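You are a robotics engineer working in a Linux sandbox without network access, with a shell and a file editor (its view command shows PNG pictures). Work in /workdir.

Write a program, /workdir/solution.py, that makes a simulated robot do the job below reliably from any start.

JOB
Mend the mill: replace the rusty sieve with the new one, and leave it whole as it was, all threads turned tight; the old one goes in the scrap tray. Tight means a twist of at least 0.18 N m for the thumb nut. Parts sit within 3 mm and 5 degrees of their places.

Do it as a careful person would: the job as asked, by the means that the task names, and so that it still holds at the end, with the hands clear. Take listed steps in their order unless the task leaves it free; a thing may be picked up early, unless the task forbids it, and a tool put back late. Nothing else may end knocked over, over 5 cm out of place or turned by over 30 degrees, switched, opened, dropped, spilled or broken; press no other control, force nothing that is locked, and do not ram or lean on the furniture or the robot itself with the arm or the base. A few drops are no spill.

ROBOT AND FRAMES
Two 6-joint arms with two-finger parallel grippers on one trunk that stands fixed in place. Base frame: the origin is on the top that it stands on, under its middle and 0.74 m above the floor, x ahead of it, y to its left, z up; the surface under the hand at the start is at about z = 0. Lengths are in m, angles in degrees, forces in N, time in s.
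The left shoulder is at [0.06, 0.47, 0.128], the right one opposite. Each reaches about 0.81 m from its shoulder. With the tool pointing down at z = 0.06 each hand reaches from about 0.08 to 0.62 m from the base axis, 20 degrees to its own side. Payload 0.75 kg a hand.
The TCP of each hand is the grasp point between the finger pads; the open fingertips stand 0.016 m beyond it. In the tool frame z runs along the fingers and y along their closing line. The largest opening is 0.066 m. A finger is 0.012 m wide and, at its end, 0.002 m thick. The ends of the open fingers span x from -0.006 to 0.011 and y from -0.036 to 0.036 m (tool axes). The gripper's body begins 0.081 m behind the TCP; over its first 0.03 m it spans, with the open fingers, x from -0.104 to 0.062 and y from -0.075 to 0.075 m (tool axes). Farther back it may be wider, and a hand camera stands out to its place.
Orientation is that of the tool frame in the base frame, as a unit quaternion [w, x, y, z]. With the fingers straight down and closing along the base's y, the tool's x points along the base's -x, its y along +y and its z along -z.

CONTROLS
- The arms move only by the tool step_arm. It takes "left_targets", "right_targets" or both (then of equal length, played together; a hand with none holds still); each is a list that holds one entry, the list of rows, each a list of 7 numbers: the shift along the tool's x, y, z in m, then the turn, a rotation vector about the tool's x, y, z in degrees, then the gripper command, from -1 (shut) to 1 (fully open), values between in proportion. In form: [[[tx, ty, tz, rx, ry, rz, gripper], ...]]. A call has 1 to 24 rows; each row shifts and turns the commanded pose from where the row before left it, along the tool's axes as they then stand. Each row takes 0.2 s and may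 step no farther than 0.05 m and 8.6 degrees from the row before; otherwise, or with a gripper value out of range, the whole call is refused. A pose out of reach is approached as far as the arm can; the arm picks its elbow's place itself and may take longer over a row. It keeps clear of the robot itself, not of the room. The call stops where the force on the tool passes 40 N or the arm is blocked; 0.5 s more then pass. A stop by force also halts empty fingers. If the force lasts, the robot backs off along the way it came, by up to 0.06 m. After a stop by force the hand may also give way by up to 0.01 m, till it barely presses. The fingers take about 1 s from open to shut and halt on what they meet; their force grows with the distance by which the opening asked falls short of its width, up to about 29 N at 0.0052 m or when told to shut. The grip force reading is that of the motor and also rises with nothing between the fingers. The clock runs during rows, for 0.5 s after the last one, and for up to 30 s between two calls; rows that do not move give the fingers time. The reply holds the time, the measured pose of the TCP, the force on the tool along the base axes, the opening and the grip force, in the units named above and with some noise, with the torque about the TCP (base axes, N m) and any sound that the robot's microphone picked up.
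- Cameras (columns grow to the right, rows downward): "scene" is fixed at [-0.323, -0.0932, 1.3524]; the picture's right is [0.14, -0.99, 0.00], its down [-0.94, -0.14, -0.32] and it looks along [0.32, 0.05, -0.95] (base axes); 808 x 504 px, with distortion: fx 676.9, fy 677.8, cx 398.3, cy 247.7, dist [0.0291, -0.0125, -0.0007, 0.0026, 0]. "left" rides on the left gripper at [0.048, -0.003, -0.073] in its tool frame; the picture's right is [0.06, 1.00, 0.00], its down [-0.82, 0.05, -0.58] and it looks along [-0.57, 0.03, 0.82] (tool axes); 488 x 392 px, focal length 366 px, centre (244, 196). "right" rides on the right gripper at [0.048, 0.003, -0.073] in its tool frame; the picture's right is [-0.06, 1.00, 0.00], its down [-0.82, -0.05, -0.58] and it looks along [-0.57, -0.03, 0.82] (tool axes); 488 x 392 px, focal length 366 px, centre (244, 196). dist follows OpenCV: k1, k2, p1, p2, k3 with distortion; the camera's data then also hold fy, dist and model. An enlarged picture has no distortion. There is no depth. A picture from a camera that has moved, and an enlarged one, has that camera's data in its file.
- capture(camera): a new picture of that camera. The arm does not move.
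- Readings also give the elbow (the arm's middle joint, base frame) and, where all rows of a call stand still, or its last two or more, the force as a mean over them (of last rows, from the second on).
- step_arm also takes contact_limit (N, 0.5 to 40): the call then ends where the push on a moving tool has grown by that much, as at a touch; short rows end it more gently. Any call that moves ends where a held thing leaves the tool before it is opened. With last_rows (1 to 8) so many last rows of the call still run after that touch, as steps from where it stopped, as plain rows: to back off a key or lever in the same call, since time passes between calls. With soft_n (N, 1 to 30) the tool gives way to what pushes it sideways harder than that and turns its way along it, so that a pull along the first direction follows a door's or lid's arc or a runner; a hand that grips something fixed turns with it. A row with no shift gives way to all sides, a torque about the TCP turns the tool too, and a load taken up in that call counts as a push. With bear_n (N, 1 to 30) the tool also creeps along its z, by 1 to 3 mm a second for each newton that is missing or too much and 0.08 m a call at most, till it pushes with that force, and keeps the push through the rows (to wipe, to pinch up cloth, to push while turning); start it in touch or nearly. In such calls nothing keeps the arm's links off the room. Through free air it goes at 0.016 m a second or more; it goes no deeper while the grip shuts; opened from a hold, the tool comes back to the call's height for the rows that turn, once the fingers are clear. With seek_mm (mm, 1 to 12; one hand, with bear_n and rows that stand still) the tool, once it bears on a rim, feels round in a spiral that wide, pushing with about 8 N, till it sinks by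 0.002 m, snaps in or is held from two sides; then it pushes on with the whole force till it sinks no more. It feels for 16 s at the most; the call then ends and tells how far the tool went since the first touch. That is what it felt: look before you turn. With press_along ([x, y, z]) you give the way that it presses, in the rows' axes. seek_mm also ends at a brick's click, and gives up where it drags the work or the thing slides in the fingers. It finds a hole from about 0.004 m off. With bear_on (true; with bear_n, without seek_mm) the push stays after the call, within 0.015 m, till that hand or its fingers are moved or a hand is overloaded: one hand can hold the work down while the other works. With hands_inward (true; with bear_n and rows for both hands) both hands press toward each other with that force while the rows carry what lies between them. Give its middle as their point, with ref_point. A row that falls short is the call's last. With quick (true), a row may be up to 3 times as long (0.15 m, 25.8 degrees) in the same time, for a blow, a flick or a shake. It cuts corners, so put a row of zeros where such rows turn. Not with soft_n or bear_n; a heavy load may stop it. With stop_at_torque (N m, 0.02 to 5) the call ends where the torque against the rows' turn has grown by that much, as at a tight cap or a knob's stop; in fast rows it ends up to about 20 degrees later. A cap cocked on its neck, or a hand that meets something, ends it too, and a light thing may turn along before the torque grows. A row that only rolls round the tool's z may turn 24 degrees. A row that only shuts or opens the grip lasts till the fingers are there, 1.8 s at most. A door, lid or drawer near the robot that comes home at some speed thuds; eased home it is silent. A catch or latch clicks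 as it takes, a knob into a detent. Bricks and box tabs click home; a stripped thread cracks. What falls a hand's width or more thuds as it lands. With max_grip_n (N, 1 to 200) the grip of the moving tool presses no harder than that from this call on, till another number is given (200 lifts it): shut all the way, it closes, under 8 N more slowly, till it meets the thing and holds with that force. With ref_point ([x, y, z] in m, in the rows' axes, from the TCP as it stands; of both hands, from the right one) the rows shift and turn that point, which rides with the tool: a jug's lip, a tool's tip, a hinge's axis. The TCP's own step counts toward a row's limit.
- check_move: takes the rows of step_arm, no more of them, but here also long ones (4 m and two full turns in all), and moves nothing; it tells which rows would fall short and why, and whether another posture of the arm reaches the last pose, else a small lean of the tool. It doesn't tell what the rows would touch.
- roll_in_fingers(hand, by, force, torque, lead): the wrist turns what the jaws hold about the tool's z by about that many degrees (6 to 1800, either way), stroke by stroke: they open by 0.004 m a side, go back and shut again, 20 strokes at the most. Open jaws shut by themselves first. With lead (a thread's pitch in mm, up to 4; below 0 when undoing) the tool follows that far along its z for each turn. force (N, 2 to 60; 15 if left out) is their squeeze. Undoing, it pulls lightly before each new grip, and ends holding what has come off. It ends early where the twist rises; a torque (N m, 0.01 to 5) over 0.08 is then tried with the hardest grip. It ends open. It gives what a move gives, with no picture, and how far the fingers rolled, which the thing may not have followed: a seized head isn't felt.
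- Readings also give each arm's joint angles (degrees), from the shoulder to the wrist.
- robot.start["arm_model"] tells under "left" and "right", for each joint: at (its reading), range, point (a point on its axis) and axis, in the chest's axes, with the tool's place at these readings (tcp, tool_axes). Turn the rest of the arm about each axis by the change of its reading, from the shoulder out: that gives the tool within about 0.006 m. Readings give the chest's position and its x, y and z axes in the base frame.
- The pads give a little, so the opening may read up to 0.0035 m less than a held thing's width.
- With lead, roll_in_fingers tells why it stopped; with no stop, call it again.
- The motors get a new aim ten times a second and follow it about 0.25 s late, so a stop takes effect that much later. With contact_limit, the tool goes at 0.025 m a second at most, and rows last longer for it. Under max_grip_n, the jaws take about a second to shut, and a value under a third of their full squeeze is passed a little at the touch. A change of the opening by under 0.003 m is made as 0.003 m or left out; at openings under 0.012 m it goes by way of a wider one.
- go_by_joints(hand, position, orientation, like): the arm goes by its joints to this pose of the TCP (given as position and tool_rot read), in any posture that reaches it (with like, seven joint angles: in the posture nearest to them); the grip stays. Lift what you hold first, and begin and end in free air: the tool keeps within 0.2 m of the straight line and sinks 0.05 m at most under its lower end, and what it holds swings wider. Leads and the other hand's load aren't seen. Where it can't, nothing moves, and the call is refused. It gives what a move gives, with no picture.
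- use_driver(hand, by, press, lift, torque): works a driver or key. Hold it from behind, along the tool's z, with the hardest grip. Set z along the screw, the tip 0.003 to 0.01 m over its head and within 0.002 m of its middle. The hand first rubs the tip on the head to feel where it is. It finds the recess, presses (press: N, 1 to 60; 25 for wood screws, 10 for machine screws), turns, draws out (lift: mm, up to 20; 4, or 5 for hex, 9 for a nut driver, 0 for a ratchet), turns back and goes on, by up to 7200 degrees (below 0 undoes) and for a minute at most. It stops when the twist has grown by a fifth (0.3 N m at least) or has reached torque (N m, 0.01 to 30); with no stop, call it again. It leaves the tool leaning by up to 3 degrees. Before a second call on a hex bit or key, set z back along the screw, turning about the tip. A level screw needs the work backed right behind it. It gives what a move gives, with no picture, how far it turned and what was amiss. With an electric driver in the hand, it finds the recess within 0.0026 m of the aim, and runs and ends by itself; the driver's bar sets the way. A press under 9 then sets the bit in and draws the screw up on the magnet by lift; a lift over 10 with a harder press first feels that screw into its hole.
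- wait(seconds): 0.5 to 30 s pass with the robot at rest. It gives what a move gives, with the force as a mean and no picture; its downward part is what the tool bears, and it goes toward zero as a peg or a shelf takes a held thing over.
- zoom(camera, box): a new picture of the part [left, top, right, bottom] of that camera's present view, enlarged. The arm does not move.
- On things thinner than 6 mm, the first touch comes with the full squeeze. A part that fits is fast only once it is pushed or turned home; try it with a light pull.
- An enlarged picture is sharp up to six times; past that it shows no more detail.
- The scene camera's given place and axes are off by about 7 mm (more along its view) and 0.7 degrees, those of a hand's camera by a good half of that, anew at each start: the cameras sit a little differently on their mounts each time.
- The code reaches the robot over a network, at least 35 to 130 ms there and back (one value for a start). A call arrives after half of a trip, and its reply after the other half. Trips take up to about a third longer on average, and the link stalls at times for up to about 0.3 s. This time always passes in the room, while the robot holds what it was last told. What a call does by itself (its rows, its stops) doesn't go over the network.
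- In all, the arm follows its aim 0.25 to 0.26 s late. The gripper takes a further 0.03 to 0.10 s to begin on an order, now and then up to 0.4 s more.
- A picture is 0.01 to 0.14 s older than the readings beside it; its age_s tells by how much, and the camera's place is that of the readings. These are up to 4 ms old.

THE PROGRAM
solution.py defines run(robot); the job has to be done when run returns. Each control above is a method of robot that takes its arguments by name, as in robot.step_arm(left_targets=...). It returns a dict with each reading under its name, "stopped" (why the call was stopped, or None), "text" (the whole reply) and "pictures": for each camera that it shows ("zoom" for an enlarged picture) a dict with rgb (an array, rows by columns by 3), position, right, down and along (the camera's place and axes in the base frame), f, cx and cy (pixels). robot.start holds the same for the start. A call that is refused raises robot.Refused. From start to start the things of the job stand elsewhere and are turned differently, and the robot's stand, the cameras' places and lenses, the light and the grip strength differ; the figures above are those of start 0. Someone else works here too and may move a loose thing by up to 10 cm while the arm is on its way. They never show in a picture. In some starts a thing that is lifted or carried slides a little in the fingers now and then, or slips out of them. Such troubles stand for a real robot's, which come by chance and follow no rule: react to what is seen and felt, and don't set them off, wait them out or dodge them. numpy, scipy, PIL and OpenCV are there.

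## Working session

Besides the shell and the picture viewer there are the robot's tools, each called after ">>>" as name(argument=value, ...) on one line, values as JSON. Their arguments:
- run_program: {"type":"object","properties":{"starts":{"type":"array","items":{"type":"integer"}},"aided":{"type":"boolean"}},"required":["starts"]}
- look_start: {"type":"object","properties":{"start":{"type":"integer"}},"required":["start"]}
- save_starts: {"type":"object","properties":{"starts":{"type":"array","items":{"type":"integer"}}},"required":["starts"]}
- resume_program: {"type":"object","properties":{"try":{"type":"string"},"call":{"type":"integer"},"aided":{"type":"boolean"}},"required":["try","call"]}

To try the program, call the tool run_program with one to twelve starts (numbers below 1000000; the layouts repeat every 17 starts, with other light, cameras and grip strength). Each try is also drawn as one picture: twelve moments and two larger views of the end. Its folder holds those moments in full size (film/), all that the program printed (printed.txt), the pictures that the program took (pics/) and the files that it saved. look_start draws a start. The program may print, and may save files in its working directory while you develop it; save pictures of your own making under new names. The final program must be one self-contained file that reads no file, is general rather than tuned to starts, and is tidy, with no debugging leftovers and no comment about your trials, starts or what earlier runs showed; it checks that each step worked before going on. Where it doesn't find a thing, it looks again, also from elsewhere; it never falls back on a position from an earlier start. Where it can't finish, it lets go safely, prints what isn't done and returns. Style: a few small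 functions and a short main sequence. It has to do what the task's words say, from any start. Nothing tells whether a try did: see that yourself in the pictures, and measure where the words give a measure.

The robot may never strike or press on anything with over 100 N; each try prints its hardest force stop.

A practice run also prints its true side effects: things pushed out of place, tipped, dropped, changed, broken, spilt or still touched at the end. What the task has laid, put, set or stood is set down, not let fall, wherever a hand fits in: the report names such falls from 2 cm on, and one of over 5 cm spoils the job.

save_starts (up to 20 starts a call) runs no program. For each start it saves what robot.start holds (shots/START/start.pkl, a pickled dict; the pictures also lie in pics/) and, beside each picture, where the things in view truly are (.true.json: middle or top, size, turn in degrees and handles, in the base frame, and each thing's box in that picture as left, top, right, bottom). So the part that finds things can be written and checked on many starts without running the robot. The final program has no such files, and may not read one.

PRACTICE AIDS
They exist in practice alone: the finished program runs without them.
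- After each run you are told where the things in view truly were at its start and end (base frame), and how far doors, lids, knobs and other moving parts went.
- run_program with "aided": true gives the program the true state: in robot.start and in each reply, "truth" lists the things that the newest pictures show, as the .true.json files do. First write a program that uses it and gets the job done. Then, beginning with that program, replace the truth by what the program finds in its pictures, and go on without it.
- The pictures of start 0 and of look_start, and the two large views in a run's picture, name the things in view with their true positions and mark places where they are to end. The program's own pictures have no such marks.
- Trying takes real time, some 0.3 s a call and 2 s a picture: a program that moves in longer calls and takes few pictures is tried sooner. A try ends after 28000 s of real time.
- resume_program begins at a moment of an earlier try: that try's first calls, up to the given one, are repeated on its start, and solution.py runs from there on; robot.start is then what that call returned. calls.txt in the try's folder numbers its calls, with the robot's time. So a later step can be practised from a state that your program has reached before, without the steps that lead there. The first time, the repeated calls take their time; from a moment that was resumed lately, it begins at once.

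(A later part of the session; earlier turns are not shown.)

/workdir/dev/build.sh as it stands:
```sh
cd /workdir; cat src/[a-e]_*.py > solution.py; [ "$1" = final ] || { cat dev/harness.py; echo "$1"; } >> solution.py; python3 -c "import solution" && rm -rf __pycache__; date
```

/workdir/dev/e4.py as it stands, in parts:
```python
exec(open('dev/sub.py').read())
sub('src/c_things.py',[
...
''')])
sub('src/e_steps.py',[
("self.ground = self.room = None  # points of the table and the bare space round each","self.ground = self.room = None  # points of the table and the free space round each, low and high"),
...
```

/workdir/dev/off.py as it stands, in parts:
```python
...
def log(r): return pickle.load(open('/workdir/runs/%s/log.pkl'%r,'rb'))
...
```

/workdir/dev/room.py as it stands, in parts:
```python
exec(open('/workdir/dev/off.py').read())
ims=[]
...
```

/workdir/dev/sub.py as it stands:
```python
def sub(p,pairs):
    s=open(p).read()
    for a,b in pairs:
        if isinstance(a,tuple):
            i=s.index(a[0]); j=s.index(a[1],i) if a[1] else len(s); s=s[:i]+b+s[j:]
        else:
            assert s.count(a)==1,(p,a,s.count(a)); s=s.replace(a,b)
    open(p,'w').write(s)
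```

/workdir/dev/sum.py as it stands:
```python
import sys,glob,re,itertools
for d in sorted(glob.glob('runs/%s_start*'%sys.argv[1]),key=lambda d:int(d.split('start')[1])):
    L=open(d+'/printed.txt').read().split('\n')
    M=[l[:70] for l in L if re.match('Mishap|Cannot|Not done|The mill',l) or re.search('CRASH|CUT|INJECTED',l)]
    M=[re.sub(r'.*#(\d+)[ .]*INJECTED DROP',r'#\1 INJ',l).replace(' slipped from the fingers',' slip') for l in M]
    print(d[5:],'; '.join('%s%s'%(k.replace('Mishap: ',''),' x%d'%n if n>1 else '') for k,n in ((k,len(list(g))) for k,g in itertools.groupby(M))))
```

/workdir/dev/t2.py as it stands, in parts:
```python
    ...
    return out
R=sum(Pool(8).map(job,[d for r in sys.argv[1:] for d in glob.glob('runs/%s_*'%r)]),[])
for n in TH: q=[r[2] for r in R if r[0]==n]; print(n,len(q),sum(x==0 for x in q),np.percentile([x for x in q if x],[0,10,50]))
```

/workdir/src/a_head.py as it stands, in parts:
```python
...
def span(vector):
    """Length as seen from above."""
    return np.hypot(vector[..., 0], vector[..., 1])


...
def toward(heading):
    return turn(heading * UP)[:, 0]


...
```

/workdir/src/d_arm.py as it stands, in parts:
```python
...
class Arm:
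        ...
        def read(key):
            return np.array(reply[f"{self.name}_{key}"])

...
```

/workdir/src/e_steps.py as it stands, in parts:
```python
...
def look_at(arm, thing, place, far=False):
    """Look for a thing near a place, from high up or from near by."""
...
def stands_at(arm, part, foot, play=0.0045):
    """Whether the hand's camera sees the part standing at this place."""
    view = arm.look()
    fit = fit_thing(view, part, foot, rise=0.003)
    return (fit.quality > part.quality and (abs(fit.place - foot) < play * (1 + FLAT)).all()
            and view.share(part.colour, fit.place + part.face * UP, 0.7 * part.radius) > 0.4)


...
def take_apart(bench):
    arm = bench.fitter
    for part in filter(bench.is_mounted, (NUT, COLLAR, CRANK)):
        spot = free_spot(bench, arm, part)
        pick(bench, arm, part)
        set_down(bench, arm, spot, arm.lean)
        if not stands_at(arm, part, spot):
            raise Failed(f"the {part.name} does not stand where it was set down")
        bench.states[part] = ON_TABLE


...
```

>>> run_program(starts=[34,35,36,37,38,39,40,41,42,43,44,45], aided=true)

```text
start 34: the program ran to its end; ended at 860 s after 779 calls; force stops 0; side effects: none; picture: runs/033_start34/film.png
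truly, at the start (base frame, m): food mill bowl middle [0.192, 0.122, 0.046], turned -80.0 degrees; new sieve middle [0.018, -0.193, 0.012], turned -113.0 degrees; paddle crank middle [0.198, 0.06, 0.088], turned -100.0 degrees; thumb nut middle [0.202, 0.073, 0.091], turned -80.0 degrees; rusty sieve middle [0.202, 0.073, 0.048], turned -80.0 degrees; scrap top [0.203, -0.269, 0.004], turned -87.0 degrees; food mill leaflet middle [0.493, 0.033, 0.133], turned -88.0 degrees; scrap tray middle [0.203, -0.269, 0.011], turned -87.0 degrees; canning jar middle [0.54, 0.47, 0.059], turned -76.0 degrees
truly, at the end (base frame, m): food mill bowl middle [0.196, 0.101, 0.046], turned -69.0 degrees; new sieve middle [0.215, 0.056, 0.048], turned -75.0 degrees; paddle crank middle [0.212, 0.041, 0.088], turned -91.0 degrees; brass collar middle [0.215, 0.055, 0.076], turned -71.0 degrees; thumb nut middle [0.215, 0.055, 0.091], turned 60.0 degrees; rusty sieve middle [0.199, -0.268, 0.016], turned -101.0 degrees; scrap top [0.203, -0.269, 0.004], turned -87.0 degrees; scrap tray middle [0.203, -0.269, 0.011], turned -87.0 degrees; canning jar middle [0.54, 0.47, 0.059], turned -76.0 degrees

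start 35: the program ran to its end; ended at 837 s after 744 calls; force stops 0; side effects: none; picture: runs/033_start35/film.png
truly, at the start (base frame, m): food mill bowl middle [0.2, -0.124, 0.046], turned 99.0 degrees; new sieve middle [0.277, 0.17, 0.012], turned 75.0 degrees; paddle crank middle [0.197, -0.062, 0.088], turned 79.0 degrees; thumb nut middle [0.192, -0.076, 0.091], turned 99.0 degrees; rusty sieve middle [0.192, -0.076, 0.048], turned 99.0 degrees; scrap top [0.043, 0.176, 0.004], turned 86.0 degrees; scrap tray middle [0.043, 0.176, 0.011], turned 86.0 degrees
truly, at the end (base frame, m): food mill bowl middle [0.2, -0.12, 0.046], turned 99.0 degrees; new sieve middle [0.191, -0.07, 0.048], turned 52.0 degrees; paddle crank middle [0.195, -0.058, 0.088], turned 81.0 degrees; brass collar middle [0.191, -0.071, 0.076], turned 92.0 degrees; thumb nut middle [0.191, -0.071, 0.091], turned -124.0 degrees; rusty sieve middle [0.04, 0.178, 0.016], turned 119.0 degrees; scrap top [0.043, 0.176, 0.004], turned 86.0 degrees; scrap tray middle [0.043, 0.176, 0.011], turned 86.0 degrees

start 36: the program ran to its end; ended at 889 s after 819 calls; force stops 0; side effects: none; picture: runs/033_start36/film.png
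truly, at the start (base frame, m): food mill bowl middle [0.207, 0.104, 0.046], turned -104.0 degrees; new sieve middle [0.045, -0.201, 0.012], turned -122.0 degrees; paddle crank middle [0.186, 0.045, 0.088], turned -124.0 degrees; brass collar middle [0.195, 0.056, 0.076], turned -104.0 degrees; thumb nut middle [0.195, 0.056, 0.091], turned -104.0 degrees; rusty sieve middle [0.195, 0.056, 0.048], turned -104.0 degrees; scrap top [0.242, -0.245, 0.004], turned -73.0 degrees; food mill leaflet middle [0.464, 0.045, 0.133], turned -93.0 degrees; scrap tray middle [0.242, -0.245, 0.011], turned -73.0 degrees; canning jar middle [0.54, 0.47, 0.059], turned -76.0 degrees
truly, at the end (base frame, m): food mill bowl middle [0.208, 0.093, 0.046], turned -102.0 degrees; new sieve middle [0.198, 0.044, 0.048], turned -114.0 degrees; paddle crank middle [0.19, 0.033, 0.088], turned -122.0 degrees; brass collar middle [0.199, 0.045, 0.076], turned 102.0 degrees; thumb nut middle [0.198, 0.044, 0.091], turned -40.0 degrees; rusty sieve middle [0.245, -0.243, 0.016], turned -120.0 degrees; scrap top [0.243, -0.245, 0.004], turned -73.0 degrees; scrap tray middle [0.243, -0.245, 0.011], turned -73.0 degrees

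start 37: the program ran to its end; ended at 828 s after 761 calls; force stops 0; side effects: none; picture: runs/033_start37/film.png
truly, at the start (base frame, m): food mill bowl middle [0.192, 0.084, 0.046], turned -93.0 degrees; new sieve middle [0.009, -0.202, 0.012], turned -96.0 degrees; paddle crank middle [0.184, 0.023, 0.088], turned -113.0 degrees; brass collar middle [0.191, 0.035, 0.076], turned -93.0 degrees; thumb nut middle [0.191, 0.035, 0.091], turned -93.0 degrees; rusty sieve middle [0.191, 0.035, 0.048], turned -93.0 degrees; scrap top [0.209, -0.186, 0.004], turned -79.0 degrees; scrap tray middle [0.209, -0.186, 0.011], turned -79.0 degrees; food mill leaflet middle [0.469, 0.018, 0.133], turned -100.0 degrees
truly, at the end (base frame, m): food mill bowl middle [0.194, 0.087, 0.046], turned -87.0 degrees; new sieve middle [0.198, 0.038, 0.048], turned -78.0 degrees; paddle crank middle [0.191, 0.025, 0.088], turned -107.0 degrees; brass collar middle [0.197, 0.038, 0.076], turned -94.0 degrees; thumb nut middle [0.198, 0.038, 0.091], turned 91.0 degrees; rusty sieve middle [0.213, -0.185, 0.016], turned -99.0 degrees; scrap top [0.209, -0.186, 0.004], turned -79.0 degrees; canning jar middle [0.54, 0.47, 0.059], turned -76.0 degrees; scrap tray middle [0.209, -0.186, 0.011], turned -79.0 degrees

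start 38: the program ran to its end; ended at 959 s after 850 calls; force stops 0; side effects: none; picture: runs/033_start38/film.png
truly, at the start (base frame, m): food mill bowl middle [0.21, 0.118, 0.046], turned -88.0 degrees; new sieve middle [0.021, -0.238, 0.012], turned -76.0 degrees; paddle crank middle [0.207, 0.056, 0.088], turned -108.0 degrees; brass collar middle [0.213, 0.069, 0.076], turned -88.0 degrees; thumb nut middle [0.213, 0.069, 0.091], turned -88.0 degrees; rusty sieve middle [0.213, 0.069, 0.048], turned -88.0 degrees; scrap top [0.234, -0.237, 0.004], turned -54.0 degrees; food mill leaflet middle [0.494, -0.037, 0.133], turned -91.0 degrees; scrap tray middle [0.234, -0.237, 0.011], turned -54.0 degrees; canning jar middle [0.54, 0.47, 0.059], turned -76.0 degrees
truly, at the end (base frame, m): food mill bowl middle [0.217, 0.112, 0.046], turned -87.0 degrees; new sieve middle [0.22, 0.062, 0.048], turned -83.0 degrees; paddle crank middle [0.213, 0.05, 0.088], turned -109.0 degrees; brass collar middle [0.22, 0.062, 0.076], turned -94.0 degrees; thumb nut middle [0.22, 0.063, 0.091], turned -167.0 degrees; rusty sieve middle [0.234, -0.235, 0.016], turned -102.0 degrees; scrap top [0.234, -0.237, 0.004], turned -54.0 degrees; canning jar middle [0.51, 0.58, 0.059], turned -101.0 degrees; canning jar middle [0.54, 0.47, 0.059], turned -76.0 degrees; scrap tray middle [0.234, -0.237, 0.011], turned -54.0 degrees

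start 39: the program ran to its end; ended at 816 s after 759 calls; force stops 0; side effects: none; picture: runs/033_start39/film.png
truly, at the start (base frame, m): food mill bowl middle [0.19, 0.113, 0.046], turned -100.0 degrees; new sieve middle [0.034, -0.176, 0.012], turned -125.0 degrees; paddle crank middle [0.174, 0.053, 0.088], turned -120.0 degrees; thumb nut middle [0.182, 0.064, 0.091], turned -100.0 degrees; rusty sieve middle [0.182, 0.064, 0.048], turned -100.0 degrees; scrap top [0.241, -0.196, 0.004], turned -63.0 degrees; food mill leaflet middle [0.473, -0.012, 0.133], turned -89.0 degrees; scrap tray middle [0.241, -0.196, 0.011], turned -63.0 degrees; canning jar middle [0.54, 0.47, 0.059], turned -76.0 degrees
truly, at the end (base frame, m): food mill bowl middle [0.189, 0.11, 0.046], turned -100.0 degrees; new sieve middle [0.181, 0.061, 0.048], turned -107.0 degrees; paddle crank middle [0.172, 0.05, 0.088], turned -122.0 degrees; brass collar middle [0.181, 0.061, 0.076], turned -98.0 degrees; thumb nut middle [0.181, 0.061, 0.091], turned -78.0 degrees; rusty sieve middle [0.243, -0.197, 0.016], turned -103.0 degrees; scrap top [0.241, -0.196, 0.004], turned -63.0 degrees; canning jar middle [0.51, 0.58, 0.059], turned -101.0 degrees; canning jar middle [0.54, 0.47, 0.059], turned -76.0 degrees; scrap tray middle [0.241, -0.196, 0.011], turned -63.0 degrees

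start 40: the program ran to its end; ended at 1031 s after 926 calls; force stops 0; side effects: none; picture: runs/033_start40/film.png
truly, at the start (base frame, m): food mill bowl middle [0.201, 0.096, 0.046], turned -111.0 degrees; new sieve middle [0.026, -0.171, 0.012], turned -88.0 degrees; paddle crank middle [0.174, 0.04, 0.088], turned -131.0 degrees; thumb nut middle [0.185, 0.049, 0.091], turned -111.0 degrees; rusty sieve middle [0.185, 0.049, 0.048], turned -111.0 degrees; scrap top [0.213, -0.194, 0.004], turned -97.0 degrees; food mill leaflet middle [0.478, 0.065, 0.133], turned -85.0 degrees; scrap tray middle [0.213, -0.194, 0.011], turned -97.0 degrees
truly, at the end (base frame, m): food mill bowl middle [0.202, 0.09, 0.046], turned -111.0 degrees; new sieve middle [0.185, 0.045, 0.048], turned -59.0 degrees; paddle crank middle [0.173, 0.035, 0.088], turned -130.0 degrees; brass collar middle [0.184, 0.044, 0.076], turned -145.0 degrees; thumb nut middle [0.185, 0.044, 0.091], turned 76.0 degrees; rusty sieve middle [0.215, -0.194, 0.016], turned -126.0 degrees; scrap top [0.213, -0.194, 0.004], turned -97.0 degrees; canning jar middle [0.54, 0.47, 0.059], turned -76.0 degrees; scrap tray middle [0.213, -0.194, 0.011], turned -97.0 degrees

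start 41: the program ran to its end; ended at 904 s after 809 calls; force stops 0; side effects: none; picture: runs/033_start41/film.png
truly, at the start (base frame, m): food mill bowl middle [0.19, 0.076, 0.046], turned -101.0 degrees; new sieve middle [0.02, -0.232, 0.012], turned -75.0 degrees; paddle crank middle [0.174, 0.016, 0.088], turned -121.0 degrees; brass collar middle [0.182, 0.027, 0.076], turned -101.0 degrees; thumb nut middle [0.182, 0.027, 0.091], turned -101.0 degrees; rusty sieve middle [0.182, 0.027, 0.048], turned -101.0 degrees; scrap top [0.207, -0.268, 0.004], turned -94.0 degrees; food mill leaflet middle [0.471, 0.03, 0.133], turned -83.0 degrees; scrap tray middle [0.207, -0.268, 0.011], turned -94.0 degrees
truly, at the end (base frame, m): food mill bowl middle [0.2, 0.072, 0.046], turned -101.0 degrees; new sieve middle [0.192, 0.024, 0.048], turned -83.0 degrees; paddle crank middle [0.184, 0.013, 0.088], turned -123.0 degrees; brass collar middle [0.192, 0.024, 0.076], turned -101.0 degrees; thumb nut middle [0.192, 0.024, 0.091], turned -105.0 degrees; rusty sieve middle [0.209, -0.268, 0.016], turned -119.0 degrees; scrap top [0.207, -0.268, 0.004], turned -94.0 degrees; canning jar middle [0.51, 0.58, 0.059], turned -101.0 degrees; scrap tray middle [0.207, -0.268, 0.011], turned -94.0 degrees; canning jar middle [0.54, 0.47, 0.059], turned -76.0 degrees

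start 42: the program ran to its end; ended at 879 s after 739 calls; force stops 0; side effects: none; picture: runs/033_start42/film.png
truly, at the start (base frame, m): food mill bowl middle [0.189, 0.027, 0.046], turned -94.0 degrees; new sieve middle [0.028, -0.201, 0.012], turned -95.0 degrees; paddle crank middle [0.179, -0.034, 0.088], turned -114.0 degrees; brass collar middle [0.186, -0.022, 0.076], turned -94.0 degrees; thumb nut middle [0.186, -0.022, 0.091], turned -94.0 degrees; rusty sieve middle [0.186, -0.022, 0.048], turned -94.0 degrees; scrap top [0.217, -0.237, 0.004], turned -81.0 degrees; scrap tray middle [0.217, -0.237, 0.011], turned -81.0 degrees; canning jar middle [0.51, 0.58, 0.059], turned -101.0 degrees; canning jar middle [0.54, 0.47, 0.059], turned -76.0 degrees; food mill leaflet middle [0.494, -0.067, 0.133], turned -95.0 degrees
truly, at the end (base frame, m): food mill bowl middle [0.19, 0.023, 0.046], turned -95.0 degrees; new sieve middle [0.187, -0.026, 0.048], turned -82.0 degrees; paddle crank middle [0.179, -0.038, 0.088], turned -115.0 degrees; brass collar middle [0.187, -0.027, 0.076], turned -83.0 degrees; thumb nut middle [0.187, -0.026, 0.091], turned -52.0 degrees; rusty sieve middle [0.216, -0.236, 0.016], turned -104.0 degrees; scrap top [0.217, -0.237, 0.004], turned -81.0 degrees; canning jar middle [0.51, 0.58, 0.059], turned -101.0 degrees; canning jar middle [0.54, 0.47, 0.059], turned -76.0 degrees; scrap tray middle [0.217, -0.237, 0.011], turned -81.0 degrees

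start 43: the program ran to its end; ended at 957 s after 820 calls; force stops 0; side effects: none; picture: runs/033_start43/film.png
truly, at the start (base frame, m): food mill bowl middle [0.18, 0.14, 0.046], turned -83.0 degrees; new sieve middle [0.012, -0.18, 0.012], turned -96.0 degrees; paddle crank middle [0.182, 0.078, 0.088], turned -103.0 degrees; brass collar middle [0.187, 0.091, 0.076], turned -83.0 degrees; thumb nut middle [0.187, 0.091, 0.091], turned -83.0 degrees; rusty sieve middle [0.187, 0.091, 0.048], turned -83.0 degrees; scrap top [0.219, -0.243, 0.004], turned -113.0 degrees; food mill leaflet middle [0.468, 0.115, 0.133], turned -93.0 degrees; scrap tray middle [0.219, -0.243, 0.011], turned -113.0 degrees; canning jar middle [0.54, 0.47, 0.059], turned -76.0 degrees
truly, at the end (base frame, m): food mill bowl middle [0.186, 0.125, 0.046], turned -82.0 degrees; new sieve middle [0.194, 0.077, 0.048], turned -86.0 degrees; paddle crank middle [0.189, 0.063, 0.088], turned -103.0 degrees; brass collar middle [0.194, 0.076, 0.076], turned -91.0 degrees; thumb nut middle [0.194, 0.076, 0.091], turned 136.0 degrees; rusty sieve middle [0.221, -0.241, 0.016], turned -103.0 degrees; scrap top [0.219, -0.243, 0.004], turned -113.0 degrees; canning jar middle [0.51, 0.58, 0.059], turned -101.0 degrees; canning jar middle [0.54, 0.47, 0.059], turned -76.0 degrees; scrap tray middle [0.219, -0.243, 0.011], turned -113.0 degrees; food mill leaflet middle [0.468, 0.115, 0.133], turned -93.0 degrees

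start 44: the program ran to its end; ended at 934 s after 868 calls; force stops 0; side effects: none; picture: runs/033_start44/film.png
truly, at the start (base frame, m): food mill bowl middle [0.163, 0.092, 0.046], turned -92.0 degrees; new sieve middle [0.005, -0.152, 0.012], turned -91.0 degrees; paddle crank middle [0.156, 0.03, 0.088], turned -112.0 degrees; thumb nut middle [0.163, 0.042, 0.091], turned -92.0 degrees; rusty sieve middle [0.163, 0.042, 0.048], turned -92.0 degrees; scrap top [0.21, -0.209, 0.004], turned -83.0 degrees; food mill leaflet middle [0.448, -0.066, 0.133], turned -97.0 degrees; scrap tray middle [0.21, -0.209, 0.011], turned -83.0 degrees
truly, at the end (base frame, m): food mill bowl middle [0.167, 0.077, 0.046], turned -91.0 degrees; new sieve middle [0.167, 0.028, 0.048], turned -35.0 degrees; paddle crank middle [0.16, 0.015, 0.088], turned -108.0 degrees; brass collar middle [0.166, 0.027, 0.076], turned -102.0 degrees; thumb nut middle [0.167, 0.028, 0.091], turned 7.0 degrees; rusty sieve middle [0.214, -0.211, 0.016], turned -109.0 degrees; scrap top [0.21, -0.209, 0.004], turned -83.0 degrees; scrap tray middle [0.21, -0.209, 0.011], turned -83.0 degrees

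start 45: the program ran to its end; ended at 857 s after 793 calls; force stops 0; side effects: none; picture: runs/033_start45/film.png
truly, at the start (base frame, m): food mill bowl middle [0.17, 0.072, 0.046], turned -91.0 degrees; new sieve middle [0.073, -0.208, 0.012], turned -76.0 degrees; paddle crank middle [0.164, 0.01, 0.088], turned -111.0 degrees; brass collar middle [0.171, 0.022, 0.076], turned -91.0 degrees; thumb nut middle [0.171, 0.022, 0.091], turned -91.0 degrees; rusty sieve middle [0.171, 0.022, 0.048], turned -91.0 degrees; scrap top [0.241, -0.253, 0.004], turned -87.0 degrees; food mill leaflet middle [0.454, 0.032, 0.133], turned -85.0 degrees; scrap tray middle [0.241, -0.253, 0.011], turned -87.0 degrees
truly, at the end (base frame, m): food mill bowl middle [0.175, 0.068, 0.046], turned -89.0 degrees; new sieve middle [0.177, 0.019, 0.048], turned -84.0 degrees; paddle crank middle [0.171, 0.005, 0.088], turned -108.0 degrees; brass collar middle [0.177, 0.018, 0.076], turned -97.0 degrees; thumb nut middle [0.177, 0.018, 0.091], turned 42.0 degrees; rusty sieve middle [0.236, -0.252, 0.016], turned -109.0 degrees; scrap top [0.241, -0.253, 0.004], turned -87.0 degrees; canning jar middle [0.51, 0.58, 0.059], turned -101.0 degrees; canning jar middle [0.54, 0.47, 0.059], turned -76.0 degrees; scrap tray middle [0.241, -0.253, 0.011], turned -87.0 degrees
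```

```bash
cd /workdir; python3 dev/sum.py 033 | cut -c1-600
```

```text
033_start34 The mill is mended.
033_start35 The mill is mended.
033_start36 the brass collar slip.; The mill is mended.
033_start37 the brass collar is not where it was.; The mill is mended.
033_start38 the new sieve has shifted in the fingers.; the new sieve slip.; The mill is mended.
033_start39 The mill is mended.
033_start40 the brass collar slip.; the thumb nut is not where it was.; the thumb nut has shifted in the fingers.; The mill is mended.
033_start41 the crank does not stand where it was set down.; The mill is mended.
033_start42 the rusty sieve slip.; the fingers missed the brass collar.; The mill is mended.
033_start43 the new sieve is not where it was.; The mill is mended.
033_start44 the crank does not stand where it was set down.; The mill is mended.
033_start45 The mill is mended.
```

```bash
cd /workdir && rm -rf dev/src_033; cp -r src dev/src_033; f() { sed -E 's/(\. )+//; s/ +/ /g' | cut -c1-${1:-170}; }; grep -h -B2 'FAILED the crank does not' runs/033_*/printed.txt | grep fit_thing | f; grep -h -B1 'FAILED.*shifted' runs/033_*/printed.txt | grep fit_thing | f
cat > dev/drift.py <<'EOF'
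exec(open('/workdir/dev/off.py').read())
import sys
for d in sorted(glob.glob('runs/%s_*'%sys.argv[1])):
    L=log(d[5:]); last=None; o=[]
    for i,e in enumerate(L):
        t=[t for t in e['truth'] if t['name']=='food mill bowl']
        if not t: continue
        y=t[0]['yaw']; c=np.array(t[0]['centre'])+0.0495*toward(y)
        if last is not None and (span(c-last[0])>0.0035 or abs(y-last[1])>2): o.append('%s>%s #%d %.0fmm %+d'%(last[2][:9],e['tag'][:9],e['n'],span(c-last[0])*1e3,y-last[1]))
        last=c,y,e['tag']
    print(d[14:],' | '.join(o))
EOF
python3 dev/drift.py 033
```

```text
 393.8 #362 < fit_thing crank [310. 450. -0.3] = Fit([311.4 448. -0.2] tilt 0.0 q 0.15 seen 1.00) pic 70 true [324 447 0] yaw -31.0 tilt 0
 394.9 #373 < fit_thing crank [335. 395. -1.1] = Fit([333.6 397.5 -2.6] tilt 0.0 q 0.15 seen 1.00) pic 67 true [350 378 0] yaw -36.0 tilt 0
 464.6 #421 < fit_thing new sieve [209.9 67.1 111.9] = Fit([210.2 67.7 106.8] tilt 0.9 q 0.51 seen 0.43) pic 80 true [212 68 104] yaw -82.0 tilt 1
 788.8 #733 < fit_thing thumb nut [183.6 42. 130. ] = Fit([183.6 41.3 127.8] tilt 2.1 q 0.49 seen 0.59) pic 143 true [185 45 125] yaw 104.0 tilt 10
34 unscrew l>unscrew l #130 4mm +0 | unscrew l>unscrew l #140 7mm +2 | unscrew l>unscrew l #238 4mm +1 | unscrew l>unscrew l #247 4mm +0 | tighten l>tighten l #694 6mm +3
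35 
36 unscrew l>unscrew l #198 4mm +1
37 mill_stan>tighten l #630 5mm +3
38 tighten l>tighten l #755 4mm -1
39 
40 
41 
42 
43 unscrew l>unscrew l #147 4mm +0
44 unscrew l>unscrew l #215 5mm +1
45 
```

```bash
cd /workdir && f() { sed -E 's/(\. )+//; s/ +/ /g' | cut -c1-${1:-170}; }; python3 dev/show.py 3 0.9 033_41:70 033_44:67 033_38:80; sed -n '/> unscrew/,/#160/p' runs/033_start34/printed.txt | f 200 | head -24
```

```text
 73.9 #76 > unscrew left
 73.9 #76 > locate left mill
 77.8 #78 < find_in mill -0.0003277 = Fit([208.1 72. -0.4] tilt 0.4 q 0.85 seen 0.93) pic 38 true [192 122 0] yaw -80.0 tilt 0
 77.8 #78 < locate left mill = [208.6 71.6 -0.4]
 81.6 #82 < fit_thing thumb nut [208.6 71.6 84.6] = Fit([207.5 70.6 81.4] tilt 0.2 q 0.84 seen 1.00) pic 39 true [202 73 82] yaw -80.0 tilt 0
 87.6 #88 < sink left [207.5 70.5 102.4] = None -0.4,-0.6,31.2|10,6 -0.6,-0.5,18.6|10,6 0.1,-0.3,9.9|10,6 0.6,0.4,5.3|11,5 -0.2,-0.6,1.8|10,6 -0.3,-0.6,-0.3|10,5
 87.6 #88 < meet_nut left -90 0.085 = 0.0818
 91.7 #91 < roll left -175.5 = None twist -0.05 push 4 w 0.0291
 96.1 #94 < roll left 175.2 = None twist 0.02 push -3 w 0.0450
 96.1 #95 < fit_thing thumb nut [207.5 70.5 81.4] = Fit([208. 70.5 81.7] tilt 0.1 q 0.93 seen 1.00) pic 40 true [202 74 83] yaw 101.0 tilt 0
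 96.1 #95 < sink left [208. 70.5 102.7] = None
 100.5 #100 < meet_nut left -90 0.0818 = 0.08216
 104.7 #103 < roll left -175.8 = None twist -0.09 push 15 w 0.0287
 108.7 #106 < roll left 175.4 = None twist 0.02 push -2 w 0.0456
 108.7 #107 < fit_thing thumb nut [208. 70.5 81.7] = Fit([207.9 70.3 82.4] tilt 0.1 q 0.92 seen 1.00) pic 41 true [202 74 83] yaw -75.0 tilt 0
 108.7 #107 < sink left [208. 70.3 103.4] = None -1.2,1.6,-1.4|-3,-8 -0.4,0.8,0.2|1,-5 0.2,-0.8,3.8|3,-4 0.5,-1.7,2.9|7,5 -0.0,-0.2,0.2|5,5
 110.4 #109 < meet_nut left -90 0.08216 = 0.08282
 114.9 #112 < roll left -175.7 = None twist -0.09 push 14 w 0.0287
 119.7 #115 < roll left 174.9 = None twist -0.05 push -2 w 0.0456
 119.7 #116 < fit_thing thumb nut [208. 70.3 82.4] = Fit([208.2 69.7 83. ] tilt 0.0 q 0.90 seen 1.00) pic 42 true [203 73 84] yaw 105.0 tilt 0
 123.0 #120 < sink left [208.2 69.7 104. ] = None -1.0,1.9,-0.9|-1,-4 -0.3,0.2,1.3|5,-2 -0.1,2.8,1.5|3,-3 0.5,-0.2,2.4|6,-2 0.1,-1.8,2.1|9,3 0.1,-1.0,-0.7|10,4
 125.5 #123 < meet_nut left -90 0.08282 = 0.08345
 130.0 #126 < roll left -175.7 = None twist -0.06 push 10 w 0.0286
 134.8 #129 < roll left 175.3 = None twist 0.05 push 1 w 0.0456
```

View /workdir/dev/m.png

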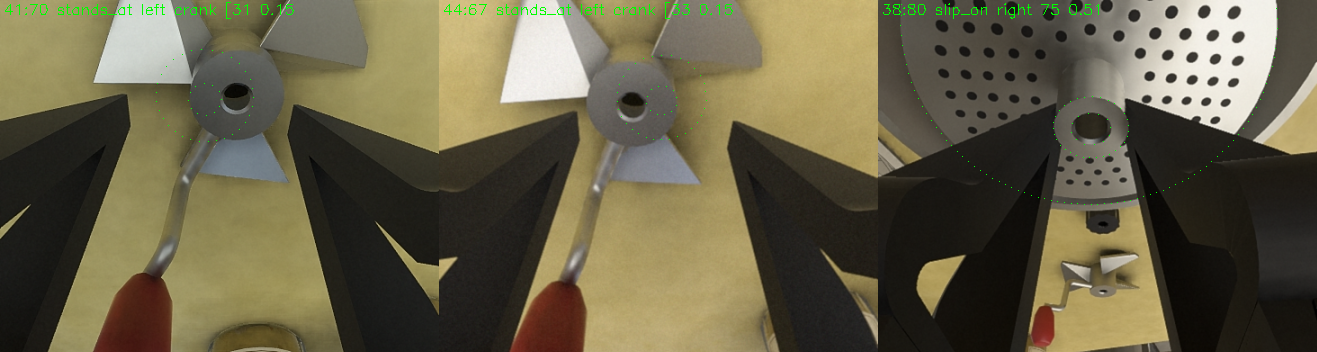

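```bash
cd /workdir && grep -h -A1 -E '> slip_on' runs/0{22,31,33}_*/printed.txt | grep fit_thing | sed -E 's/.*fit_thing (.*) \[.*= Fit.* q ([0-9.]+).*/\1 \2/' | sort | awk '{k=$1; a[k]=a[k]" "$NF} END{for(k in a) print k,a[k]}' | cut -c1-120
python3 - <<'EOF'
exec(open('dev/sub.py').read())
sub('src/e_steps.py',[('''        if not stands_at(arm, part, spot):
''','''        if not (stands_at(arm, part, spot) or look_at(arm, part, spot)):
''')])
EOF
sh dev/build.sh "CHANCE={('thumb nut',False):.5,('thumb nut',True):.5,('brass collar',False):.5,('brass collar',True):.5}; MAXTRIES=7; MAXPICS=330"
```

```text
new  0.51 0.72 0.72 0.73 0.77 0.79 0.80 0.80 0.81 0.81 0.81 0.82 0.83 0.83 0.84 0.85 0.86 0.88 0.89 0.89
thumb  0.49 0.82 0.87 0.88 0.91 0.93 0.93 0.94 0.95 0.96 0.97 0.97 0.98 0.98 0.98 0.99 0.99 1.00
crank  0.76 0.77 0.78 0.78 0.81 0.81 0.82 0.82 0.83 0.85 0.86 0.86 0.87 0.88 0.89 0.89 0.92 0.92 0.92 0.92 0.92 0.97
rusty  0.73 0.83 0.83
brass  0.76 0.77 0.82 0.82 0.83 0.83 0.84 0.85 0.87 0.87 0.88 0.88 0.89 0.90 0.92 0.92 0.93
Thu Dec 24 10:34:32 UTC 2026
```

>>> run_program(starts=[1,5,6,7,8,9,12,14], aided=true)

```text
start 1: the program ran to its end; ended at 757 s after 679 calls; force stops 0; side effects: none; picture: runs/034_start1/film.png
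truly, at the start (base frame, m): food mill bowl middle [0.2, -0.124, 0.046], turned 99.0 degrees; new sieve middle [0.277, 0.17, 0.012], turned 75.0 degrees; paddle crank middle [0.197, -0.062, 0.088], turned 79.0 degrees; thumb nut middle [0.192, -0.076, 0.091], turned 99.0 degrees; rusty sieve middle [0.192, -0.076, 0.048], turned 99.0 degrees; scrap top [0.043, 0.176, 0.004], turned 86.0 degrees; scrap tray middle [0.043, 0.176, 0.011], turned 86.0 degrees
truly, at the end (base frame, m): food mill bowl middle [0.2, -0.124, 0.046], turned 100.0 degrees; new sieve middle [0.277, 0.17, 0.012], turned 75.0 degrees; paddle crank middle [0.284, -0.329, 0.048], turned 30.0 degrees; brass collar middle [0.197, -0.103, 0.05], turned 41.0 degrees; thumb nut middle [0.191, -0.256, 0.01], turned 53.0 degrees; rusty sieve middle [0.191, -0.076, 0.048], turned 100.0 degrees; scrap top [0.043, 0.176, 0.004], turned 86.0 degrees; scrap tray middle [0.043, 0.176, 0.011], turned 86.0 degrees

start 5: the program ran to its end; ended at 1035 s after 940 calls; force stops 2, the hardest at 40 N; side effects: none; picture: runs/034_start5/film.png
truly, at the start (base frame, m): food mill bowl middle [0.19, 0.113, 0.046], turned -100.0 degrees; new sieve middle [0.034, -0.176, 0.012], turned -125.0 degrees; paddle crank middle [0.174, 0.053, 0.088], turned -120.0 degrees; thumb nut middle [0.182, 0.064, 0.091], turned -100.0 degrees; rusty sieve middle [0.182, 0.064, 0.048], turned -100.0 degrees; scrap top [0.241, -0.196, 0.004], turned -63.0 degrees; food mill leaflet middle [0.473, -0.013, 0.133], turned -89.0 degrees; scrap tray middle [0.241, -0.196, 0.011], turned -63.0 degrees
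truly, at the end (base frame, m): food mill bowl middle [0.173, 0.1, 0.046], turned -97.0 degrees; new sieve middle [0.168, 0.051, 0.048], turned -80.0 degrees; paddle crank middle [0.16, 0.039, 0.088], turned -117.0 degrees; brass collar middle [0.168, 0.05, 0.076], turned -94.0 degrees; thumb nut middle [0.168, 0.051, 0.091], turned -100.0 degrees; rusty sieve middle [0.242, -0.196, 0.016], turned -120.0 degrees; scrap top [0.241, -0.196, 0.004], turned -63.0 degrees; scrap tray middle [0.241, -0.196, 0.011], turned -63.0 degrees

start 6: the program ran to its end; ended at 932 s after 856 calls; force stops 0; side effects: none; picture: runs/034_start6/film.png
truly, at the start (base frame, m): food mill bowl middle [0.201, 0.096, 0.046], turned -111.0 degrees; new sieve middle [0.026, -0.171, 0.012], turned -88.0 degrees; paddle crank middle [0.174, 0.04, 0.088], turned -131.0 degrees; thumb nut middle [0.185, 0.049, 0.091], turned -111.0 degrees; rusty sieve middle [0.185, 0.049, 0.048], turned -111.0 degrees; scrap top [0.213, -0.194, 0.004], turned -97.0 degrees; food mill leaflet middle [0.478, 0.065, 0.133], turned -85.0 degrees; scrap tray middle [0.213, -0.194, 0.011], turned -97.0 degrees; canning jar middle [0.54, 0.47, 0.059], turned -76.0 degrees
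truly, at the end (base frame, m): food mill bowl middle [0.203, 0.076, 0.046], turned -108.0 degrees; new sieve middle [0.189, 0.029, 0.048], turned -60.0 degrees; paddle crank middle [0.179, 0.018, 0.088], turned -126.0 degrees; brass collar middle [0.189, 0.028, 0.076], turned -145.0 degrees; thumb nut middle [0.189, 0.029, 0.091], turned 76.0 degrees; rusty sieve middle [0.214, -0.193, 0.016], turned -121.0 degrees; scrap top [0.213, -0.194, 0.004], turned -97.0 degrees; scrap tray middle [0.213, -0.194, 0.011], turned -97.0 degrees

start 7: the program ran to its end; ended at 953 s after 893 calls; force stops 5, the hardest at 58 N; side effects: none; picture: runs/034_start7/film.png
truly, at the start (base frame, m): food mill bowl middle [0.19, 0.076, 0.046], turned -101.0 degrees; new sieve middle [0.02, -0.232, 0.012], turned -75.0 degrees; paddle crank middle [0.174, 0.016, 0.088], turned -121.0 degrees; thumb nut middle [0.182, 0.027, 0.091], turned -101.0 degrees; rusty sieve middle [0.182, 0.027, 0.048], turned -101.0 degrees; scrap top [0.207, -0.268, 0.004], turned -94.0 degrees; food mill leaflet middle [0.471, 0.029, 0.133], turned -83.0 degrees; scrap tray middle [0.207, -0.268, 0.011], turned -94.0 degrees
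truly, at the end (base frame, m): food mill bowl middle [0.192, 0.066, 0.046], turned -100.0 degrees; new sieve middle [0.185, 0.017, 0.048], turned -81.0 degrees; paddle crank middle [0.176, 0.005, 0.088], turned -119.0 degrees; brass collar middle [0.185, 0.016, 0.076], turned -97.0 degrees; thumb nut middle [0.217, 0.131, 0.01], turned 53.0 degrees; rusty sieve middle [0.21, -0.267, 0.016], turned -120.0 degrees; scrap top [0.207, -0.268, 0.004], turned -94.0 degrees; food mill leaflet middle [0.471, 0.029, 0.133], turned -83.0 degrees; scrap tray middle [0.207, -0.268, 0.011], turned -94.0 degrees

start 8: the program ran to its end; ended at 842 s after 742 calls; force stops 0; side effects: none; picture: runs/034_start8/film.png
truly, at the start (base frame, m): food mill bowl middle [0.189, 0.027, 0.046], turned -94.0 degrees; new sieve middle [0.028, -0.201, 0.012], turned -95.0 degrees; paddle crank middle [0.179, -0.034, 0.088], turned -114.0 degrees; thumb nut middle [0.186, -0.022, 0.091], turned -94.0 degrees; rusty sieve middle [0.186, -0.022, 0.048], turned -94.0 degrees; scrap top [0.217, -0.237, 0.004], turned -81.0 degrees; canning jar middle [0.54, 0.47, 0.059], turned -76.0 degrees; canning jar middle [0.51, 0.58, 0.059], turned -101.0 degrees; scrap tray middle [0.217, -0.237, 0.011], turned -81.0 degrees; food mill leaflet middle [0.494, -0.067, 0.133], turned -95.0 degrees
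truly, at the end (base frame, m): food mill bowl middle [0.194, 0.035, 0.046], turned -85.0 degrees; new sieve middle [0.199, -0.013, 0.048], turned -82.0 degrees; paddle crank middle [0.193, -0.027, 0.088], turned -106.0 degrees; brass collar middle [0.199, -0.014, 0.076], turned -83.0 degrees; thumb nut middle [0.199, -0.014, 0.091], turned -73.0 degrees; rusty sieve middle [0.215, -0.236, 0.016], turned -104.0 degrees; scrap top [0.217, -0.237, 0.004], turned -81.0 degrees; canning jar middle [0.51, 0.58, 0.059], turned -101.0 degrees; canning jar middle [0.54, 0.47, 0.059], turned -76.0 degrees; scrap tray middle [0.217, -0.237, 0.011], turned -81.0 degrees

start 9: the program ran to its end; ended at 951 s after 833 calls; force stops 1, the hardest at 45 N; side effects: none; picture: runs/034_start9/film.png
truly, at the start (base frame, m): food mill bowl middle [0.18, 0.14, 0.046], turned -83.0 degrees; new sieve middle [0.012, -0.18, 0.012], turned -96.0 degrees; paddle crank middle [0.182, 0.078, 0.088], turned -103.0 degrees; brass collar middle [0.187, 0.091, 0.076], turned -83.0 degrees; thumb nut middle [0.187, 0.091, 0.091], turned -83.0 degrees; rusty sieve middle [0.187, 0.091, 0.048], turned -83.0 degrees; scrap top [0.219, -0.243, 0.004], turned -113.0 degrees; food mill leaflet middle [0.468, 0.115, 0.133], turned -93.0 degrees; scrap tray middle [0.219, -0.243, 0.011], turned -113.0 degrees; canning jar middle [0.54, 0.47, 0.059], turned -76.0 degrees
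truly, at the end (base frame, m): food mill bowl middle [0.181, 0.138, 0.046], turned -82.0 degrees; new sieve middle [0.189, 0.09, 0.048], turned -59.0 degrees; paddle crank middle [0.183, 0.077, 0.088], turned -106.0 degrees; brass collar middle [0.189, 0.089, 0.076], turned 23.0 degrees; thumb nut middle [0.189, 0.09, 0.091], turned 3.0 degrees; rusty sieve middle [0.22, -0.24, 0.016], turned -104.0 degrees; scrap top [0.219, -0.243, 0.004], turned -113.0 degrees; canning jar middle [0.51, 0.58, 0.059], turned -101.0 degrees; canning jar middle [0.54, 0.47, 0.059], turned -76.0 degrees; scrap tray middle [0.219, -0.243, 0.011], turned -113.0 degrees; food mill leaflet middle [0.468, 0.115, 0.133], turned -93.0 degrees

start 12: the program ran to its end; ended at 906 s after 821 calls; force stops 4, the hardest at 52 N; side effects: none; picture: runs/034_start12/film.png
truly, at the start (base frame, m): food mill bowl middle [0.159, 0.111, 0.046], turned -90.0 degrees; new sieve middle [0.116, -0.245, 0.012], turned -119.0 degrees; paddle crank middle [0.153, 0.049, 0.088], turned -110.0 degrees; thumb nut middle [0.16, 0.062, 0.091], turned -90.0 degrees; rusty sieve middle [0.16, 0.062, 0.048], turned -90.0 degrees; scrap top [0.326, -0.193, 0.004], turned -96.0 degrees; food mill leaflet middle [0.453, 0.179, 0.133], turned -87.0 degrees; scrap tray middle [0.326, -0.193, 0.011], turned -96.0 degrees; canning jar middle [0.54, 0.47, 0.059], turned -76.0 degrees
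truly, at the end (base frame, m): food mill bowl middle [0.159, 0.102, 0.046], turned -90.0 degrees; new sieve middle [0.116, -0.245, 0.012], turned -119.0 degrees; paddle crank middle [0.325, 0.485, 0.048], turned -15.0 degrees; brass collar middle [0.154, 0.082, 0.05], turned 138.0 degrees; thumb nut middle [0.189, 0.181, 0.01], turned -73.0 degrees; rusty sieve middle [0.16, 0.053, 0.048], turned -90.0 degrees; scrap top [0.32, -0.249, 0.004], turned -116.0 degrees; scrap tray middle [0.32, -0.249, 0.011], turned -116.0 degrees; canning jar middle [0.51, 0.58, 0.059], turned -101.0 degrees; canning jar middle [0.541, 0.47, 0.059], turned -76.0 degrees; food mill leaflet middle [0.484, -0.103, 0.133], turned -63.0 degrees

start 14: the program ran to its end; ended at 922 s after 813 calls; force stops 1, the hardest at 40 N; side effects: none; picture: runs/034_start14/film.png
truly, at the start (base frame, m): food mill bowl middle [0.201, -0.067, 0.046], turned -99.0 degrees; new sieve middle [-0.006, -0.271, 0.012], turned -88.0 degrees; paddle crank middle [0.187, -0.127, 0.088], turned -119.0 degrees; thumb nut middle [0.195, -0.116, 0.091], turned -99.0 degrees; rusty sieve middle [0.195, -0.116, 0.048], turned -99.0 degrees; scrap top [0.225, -0.345, 0.004], turned -70.0 degrees; scrap tray middle [0.225, -0.345, 0.011], turned -70.0 degrees; canning jar middle [0.51, 0.48, 0.059], turned -101.0 degrees; canning jar middle [0.54, 0.37, 0.059], turned -76.0 degrees
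truly, at the end (base frame, m): food mill bowl middle [0.204, -0.063, 0.046], turned -94.0 degrees; new sieve middle [0.202, -0.111, 0.048], turned -109.0 degrees; paddle crank middle [0.194, -0.124, 0.088], turned -114.0 degrees; brass collar middle [0.202, -0.111, 0.076], turned -88.0 degrees; thumb nut middle [0.202, -0.112, 0.092], turned -18.0 degrees; rusty sieve middle [0.227, -0.346, 0.016], turned -117.0 degrees; scrap top [0.225, -0.345, 0.004], turned -70.0 degrees; scrap tray middle [0.225, -0.345, 0.011], turned -70.0 degrees; canning jar middle [0.51, 0.48, 0.059], turned -101.0 degrees; food mill leaflet middle [0.452, 0.05, 0.133], turned -88.0 degrees; canning jar middle [0.54, 0.37, 0.059], turned -76.0 degrees
```

```bash
cd /workdir; python3 dev/sum.py 034 | cut -c1-600
```

```text
034_start1 #250 INJ brass collar 0.055; the brass collar slip.; the brass collar was not found. x7;  757.0 #679 CUT SHORT
034_start5 #272 INJ brass collar 0.145; the brass collar slip.; the new sieve slip.; the left arm met something.; the left hand does not get to its place. x3; The mill is mended.
034_start6 the brass collar slip.; The mill is mended.
034_start7 the crank has shifted in the fingers.; #657 INJ brass collar 0.141; the brass collar slip.; #750 INJ thumb nut 0.106; the thumb nut slip.; the left arm met something. x5;  952.5 #893 CUT SHORT
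034_start8 #207 INJ thumb nut 0.121; the thumb nut slip.; The mill is mended.
034_start9 #268 INJ brass collar 0.115; the brass collar slip.; the left arm met something.; The mill is mended.
034_start12 #251 INJ thumb nut 0.149; the thumb nut slip.; #298 INJ brass collar 0.047; the brass collar slip.; the left arm met something. x4; the brass collar was not found. x2;  905.6 #821 CUT SHORT
034_start14 #203 INJ thumb nut 0.066; the thumb nut slip.; #592 INJ brass collar 0.151; the brass collar slip.; the thumb nut is not on the post. x6;  921.5 #813 CUT SHORT
```

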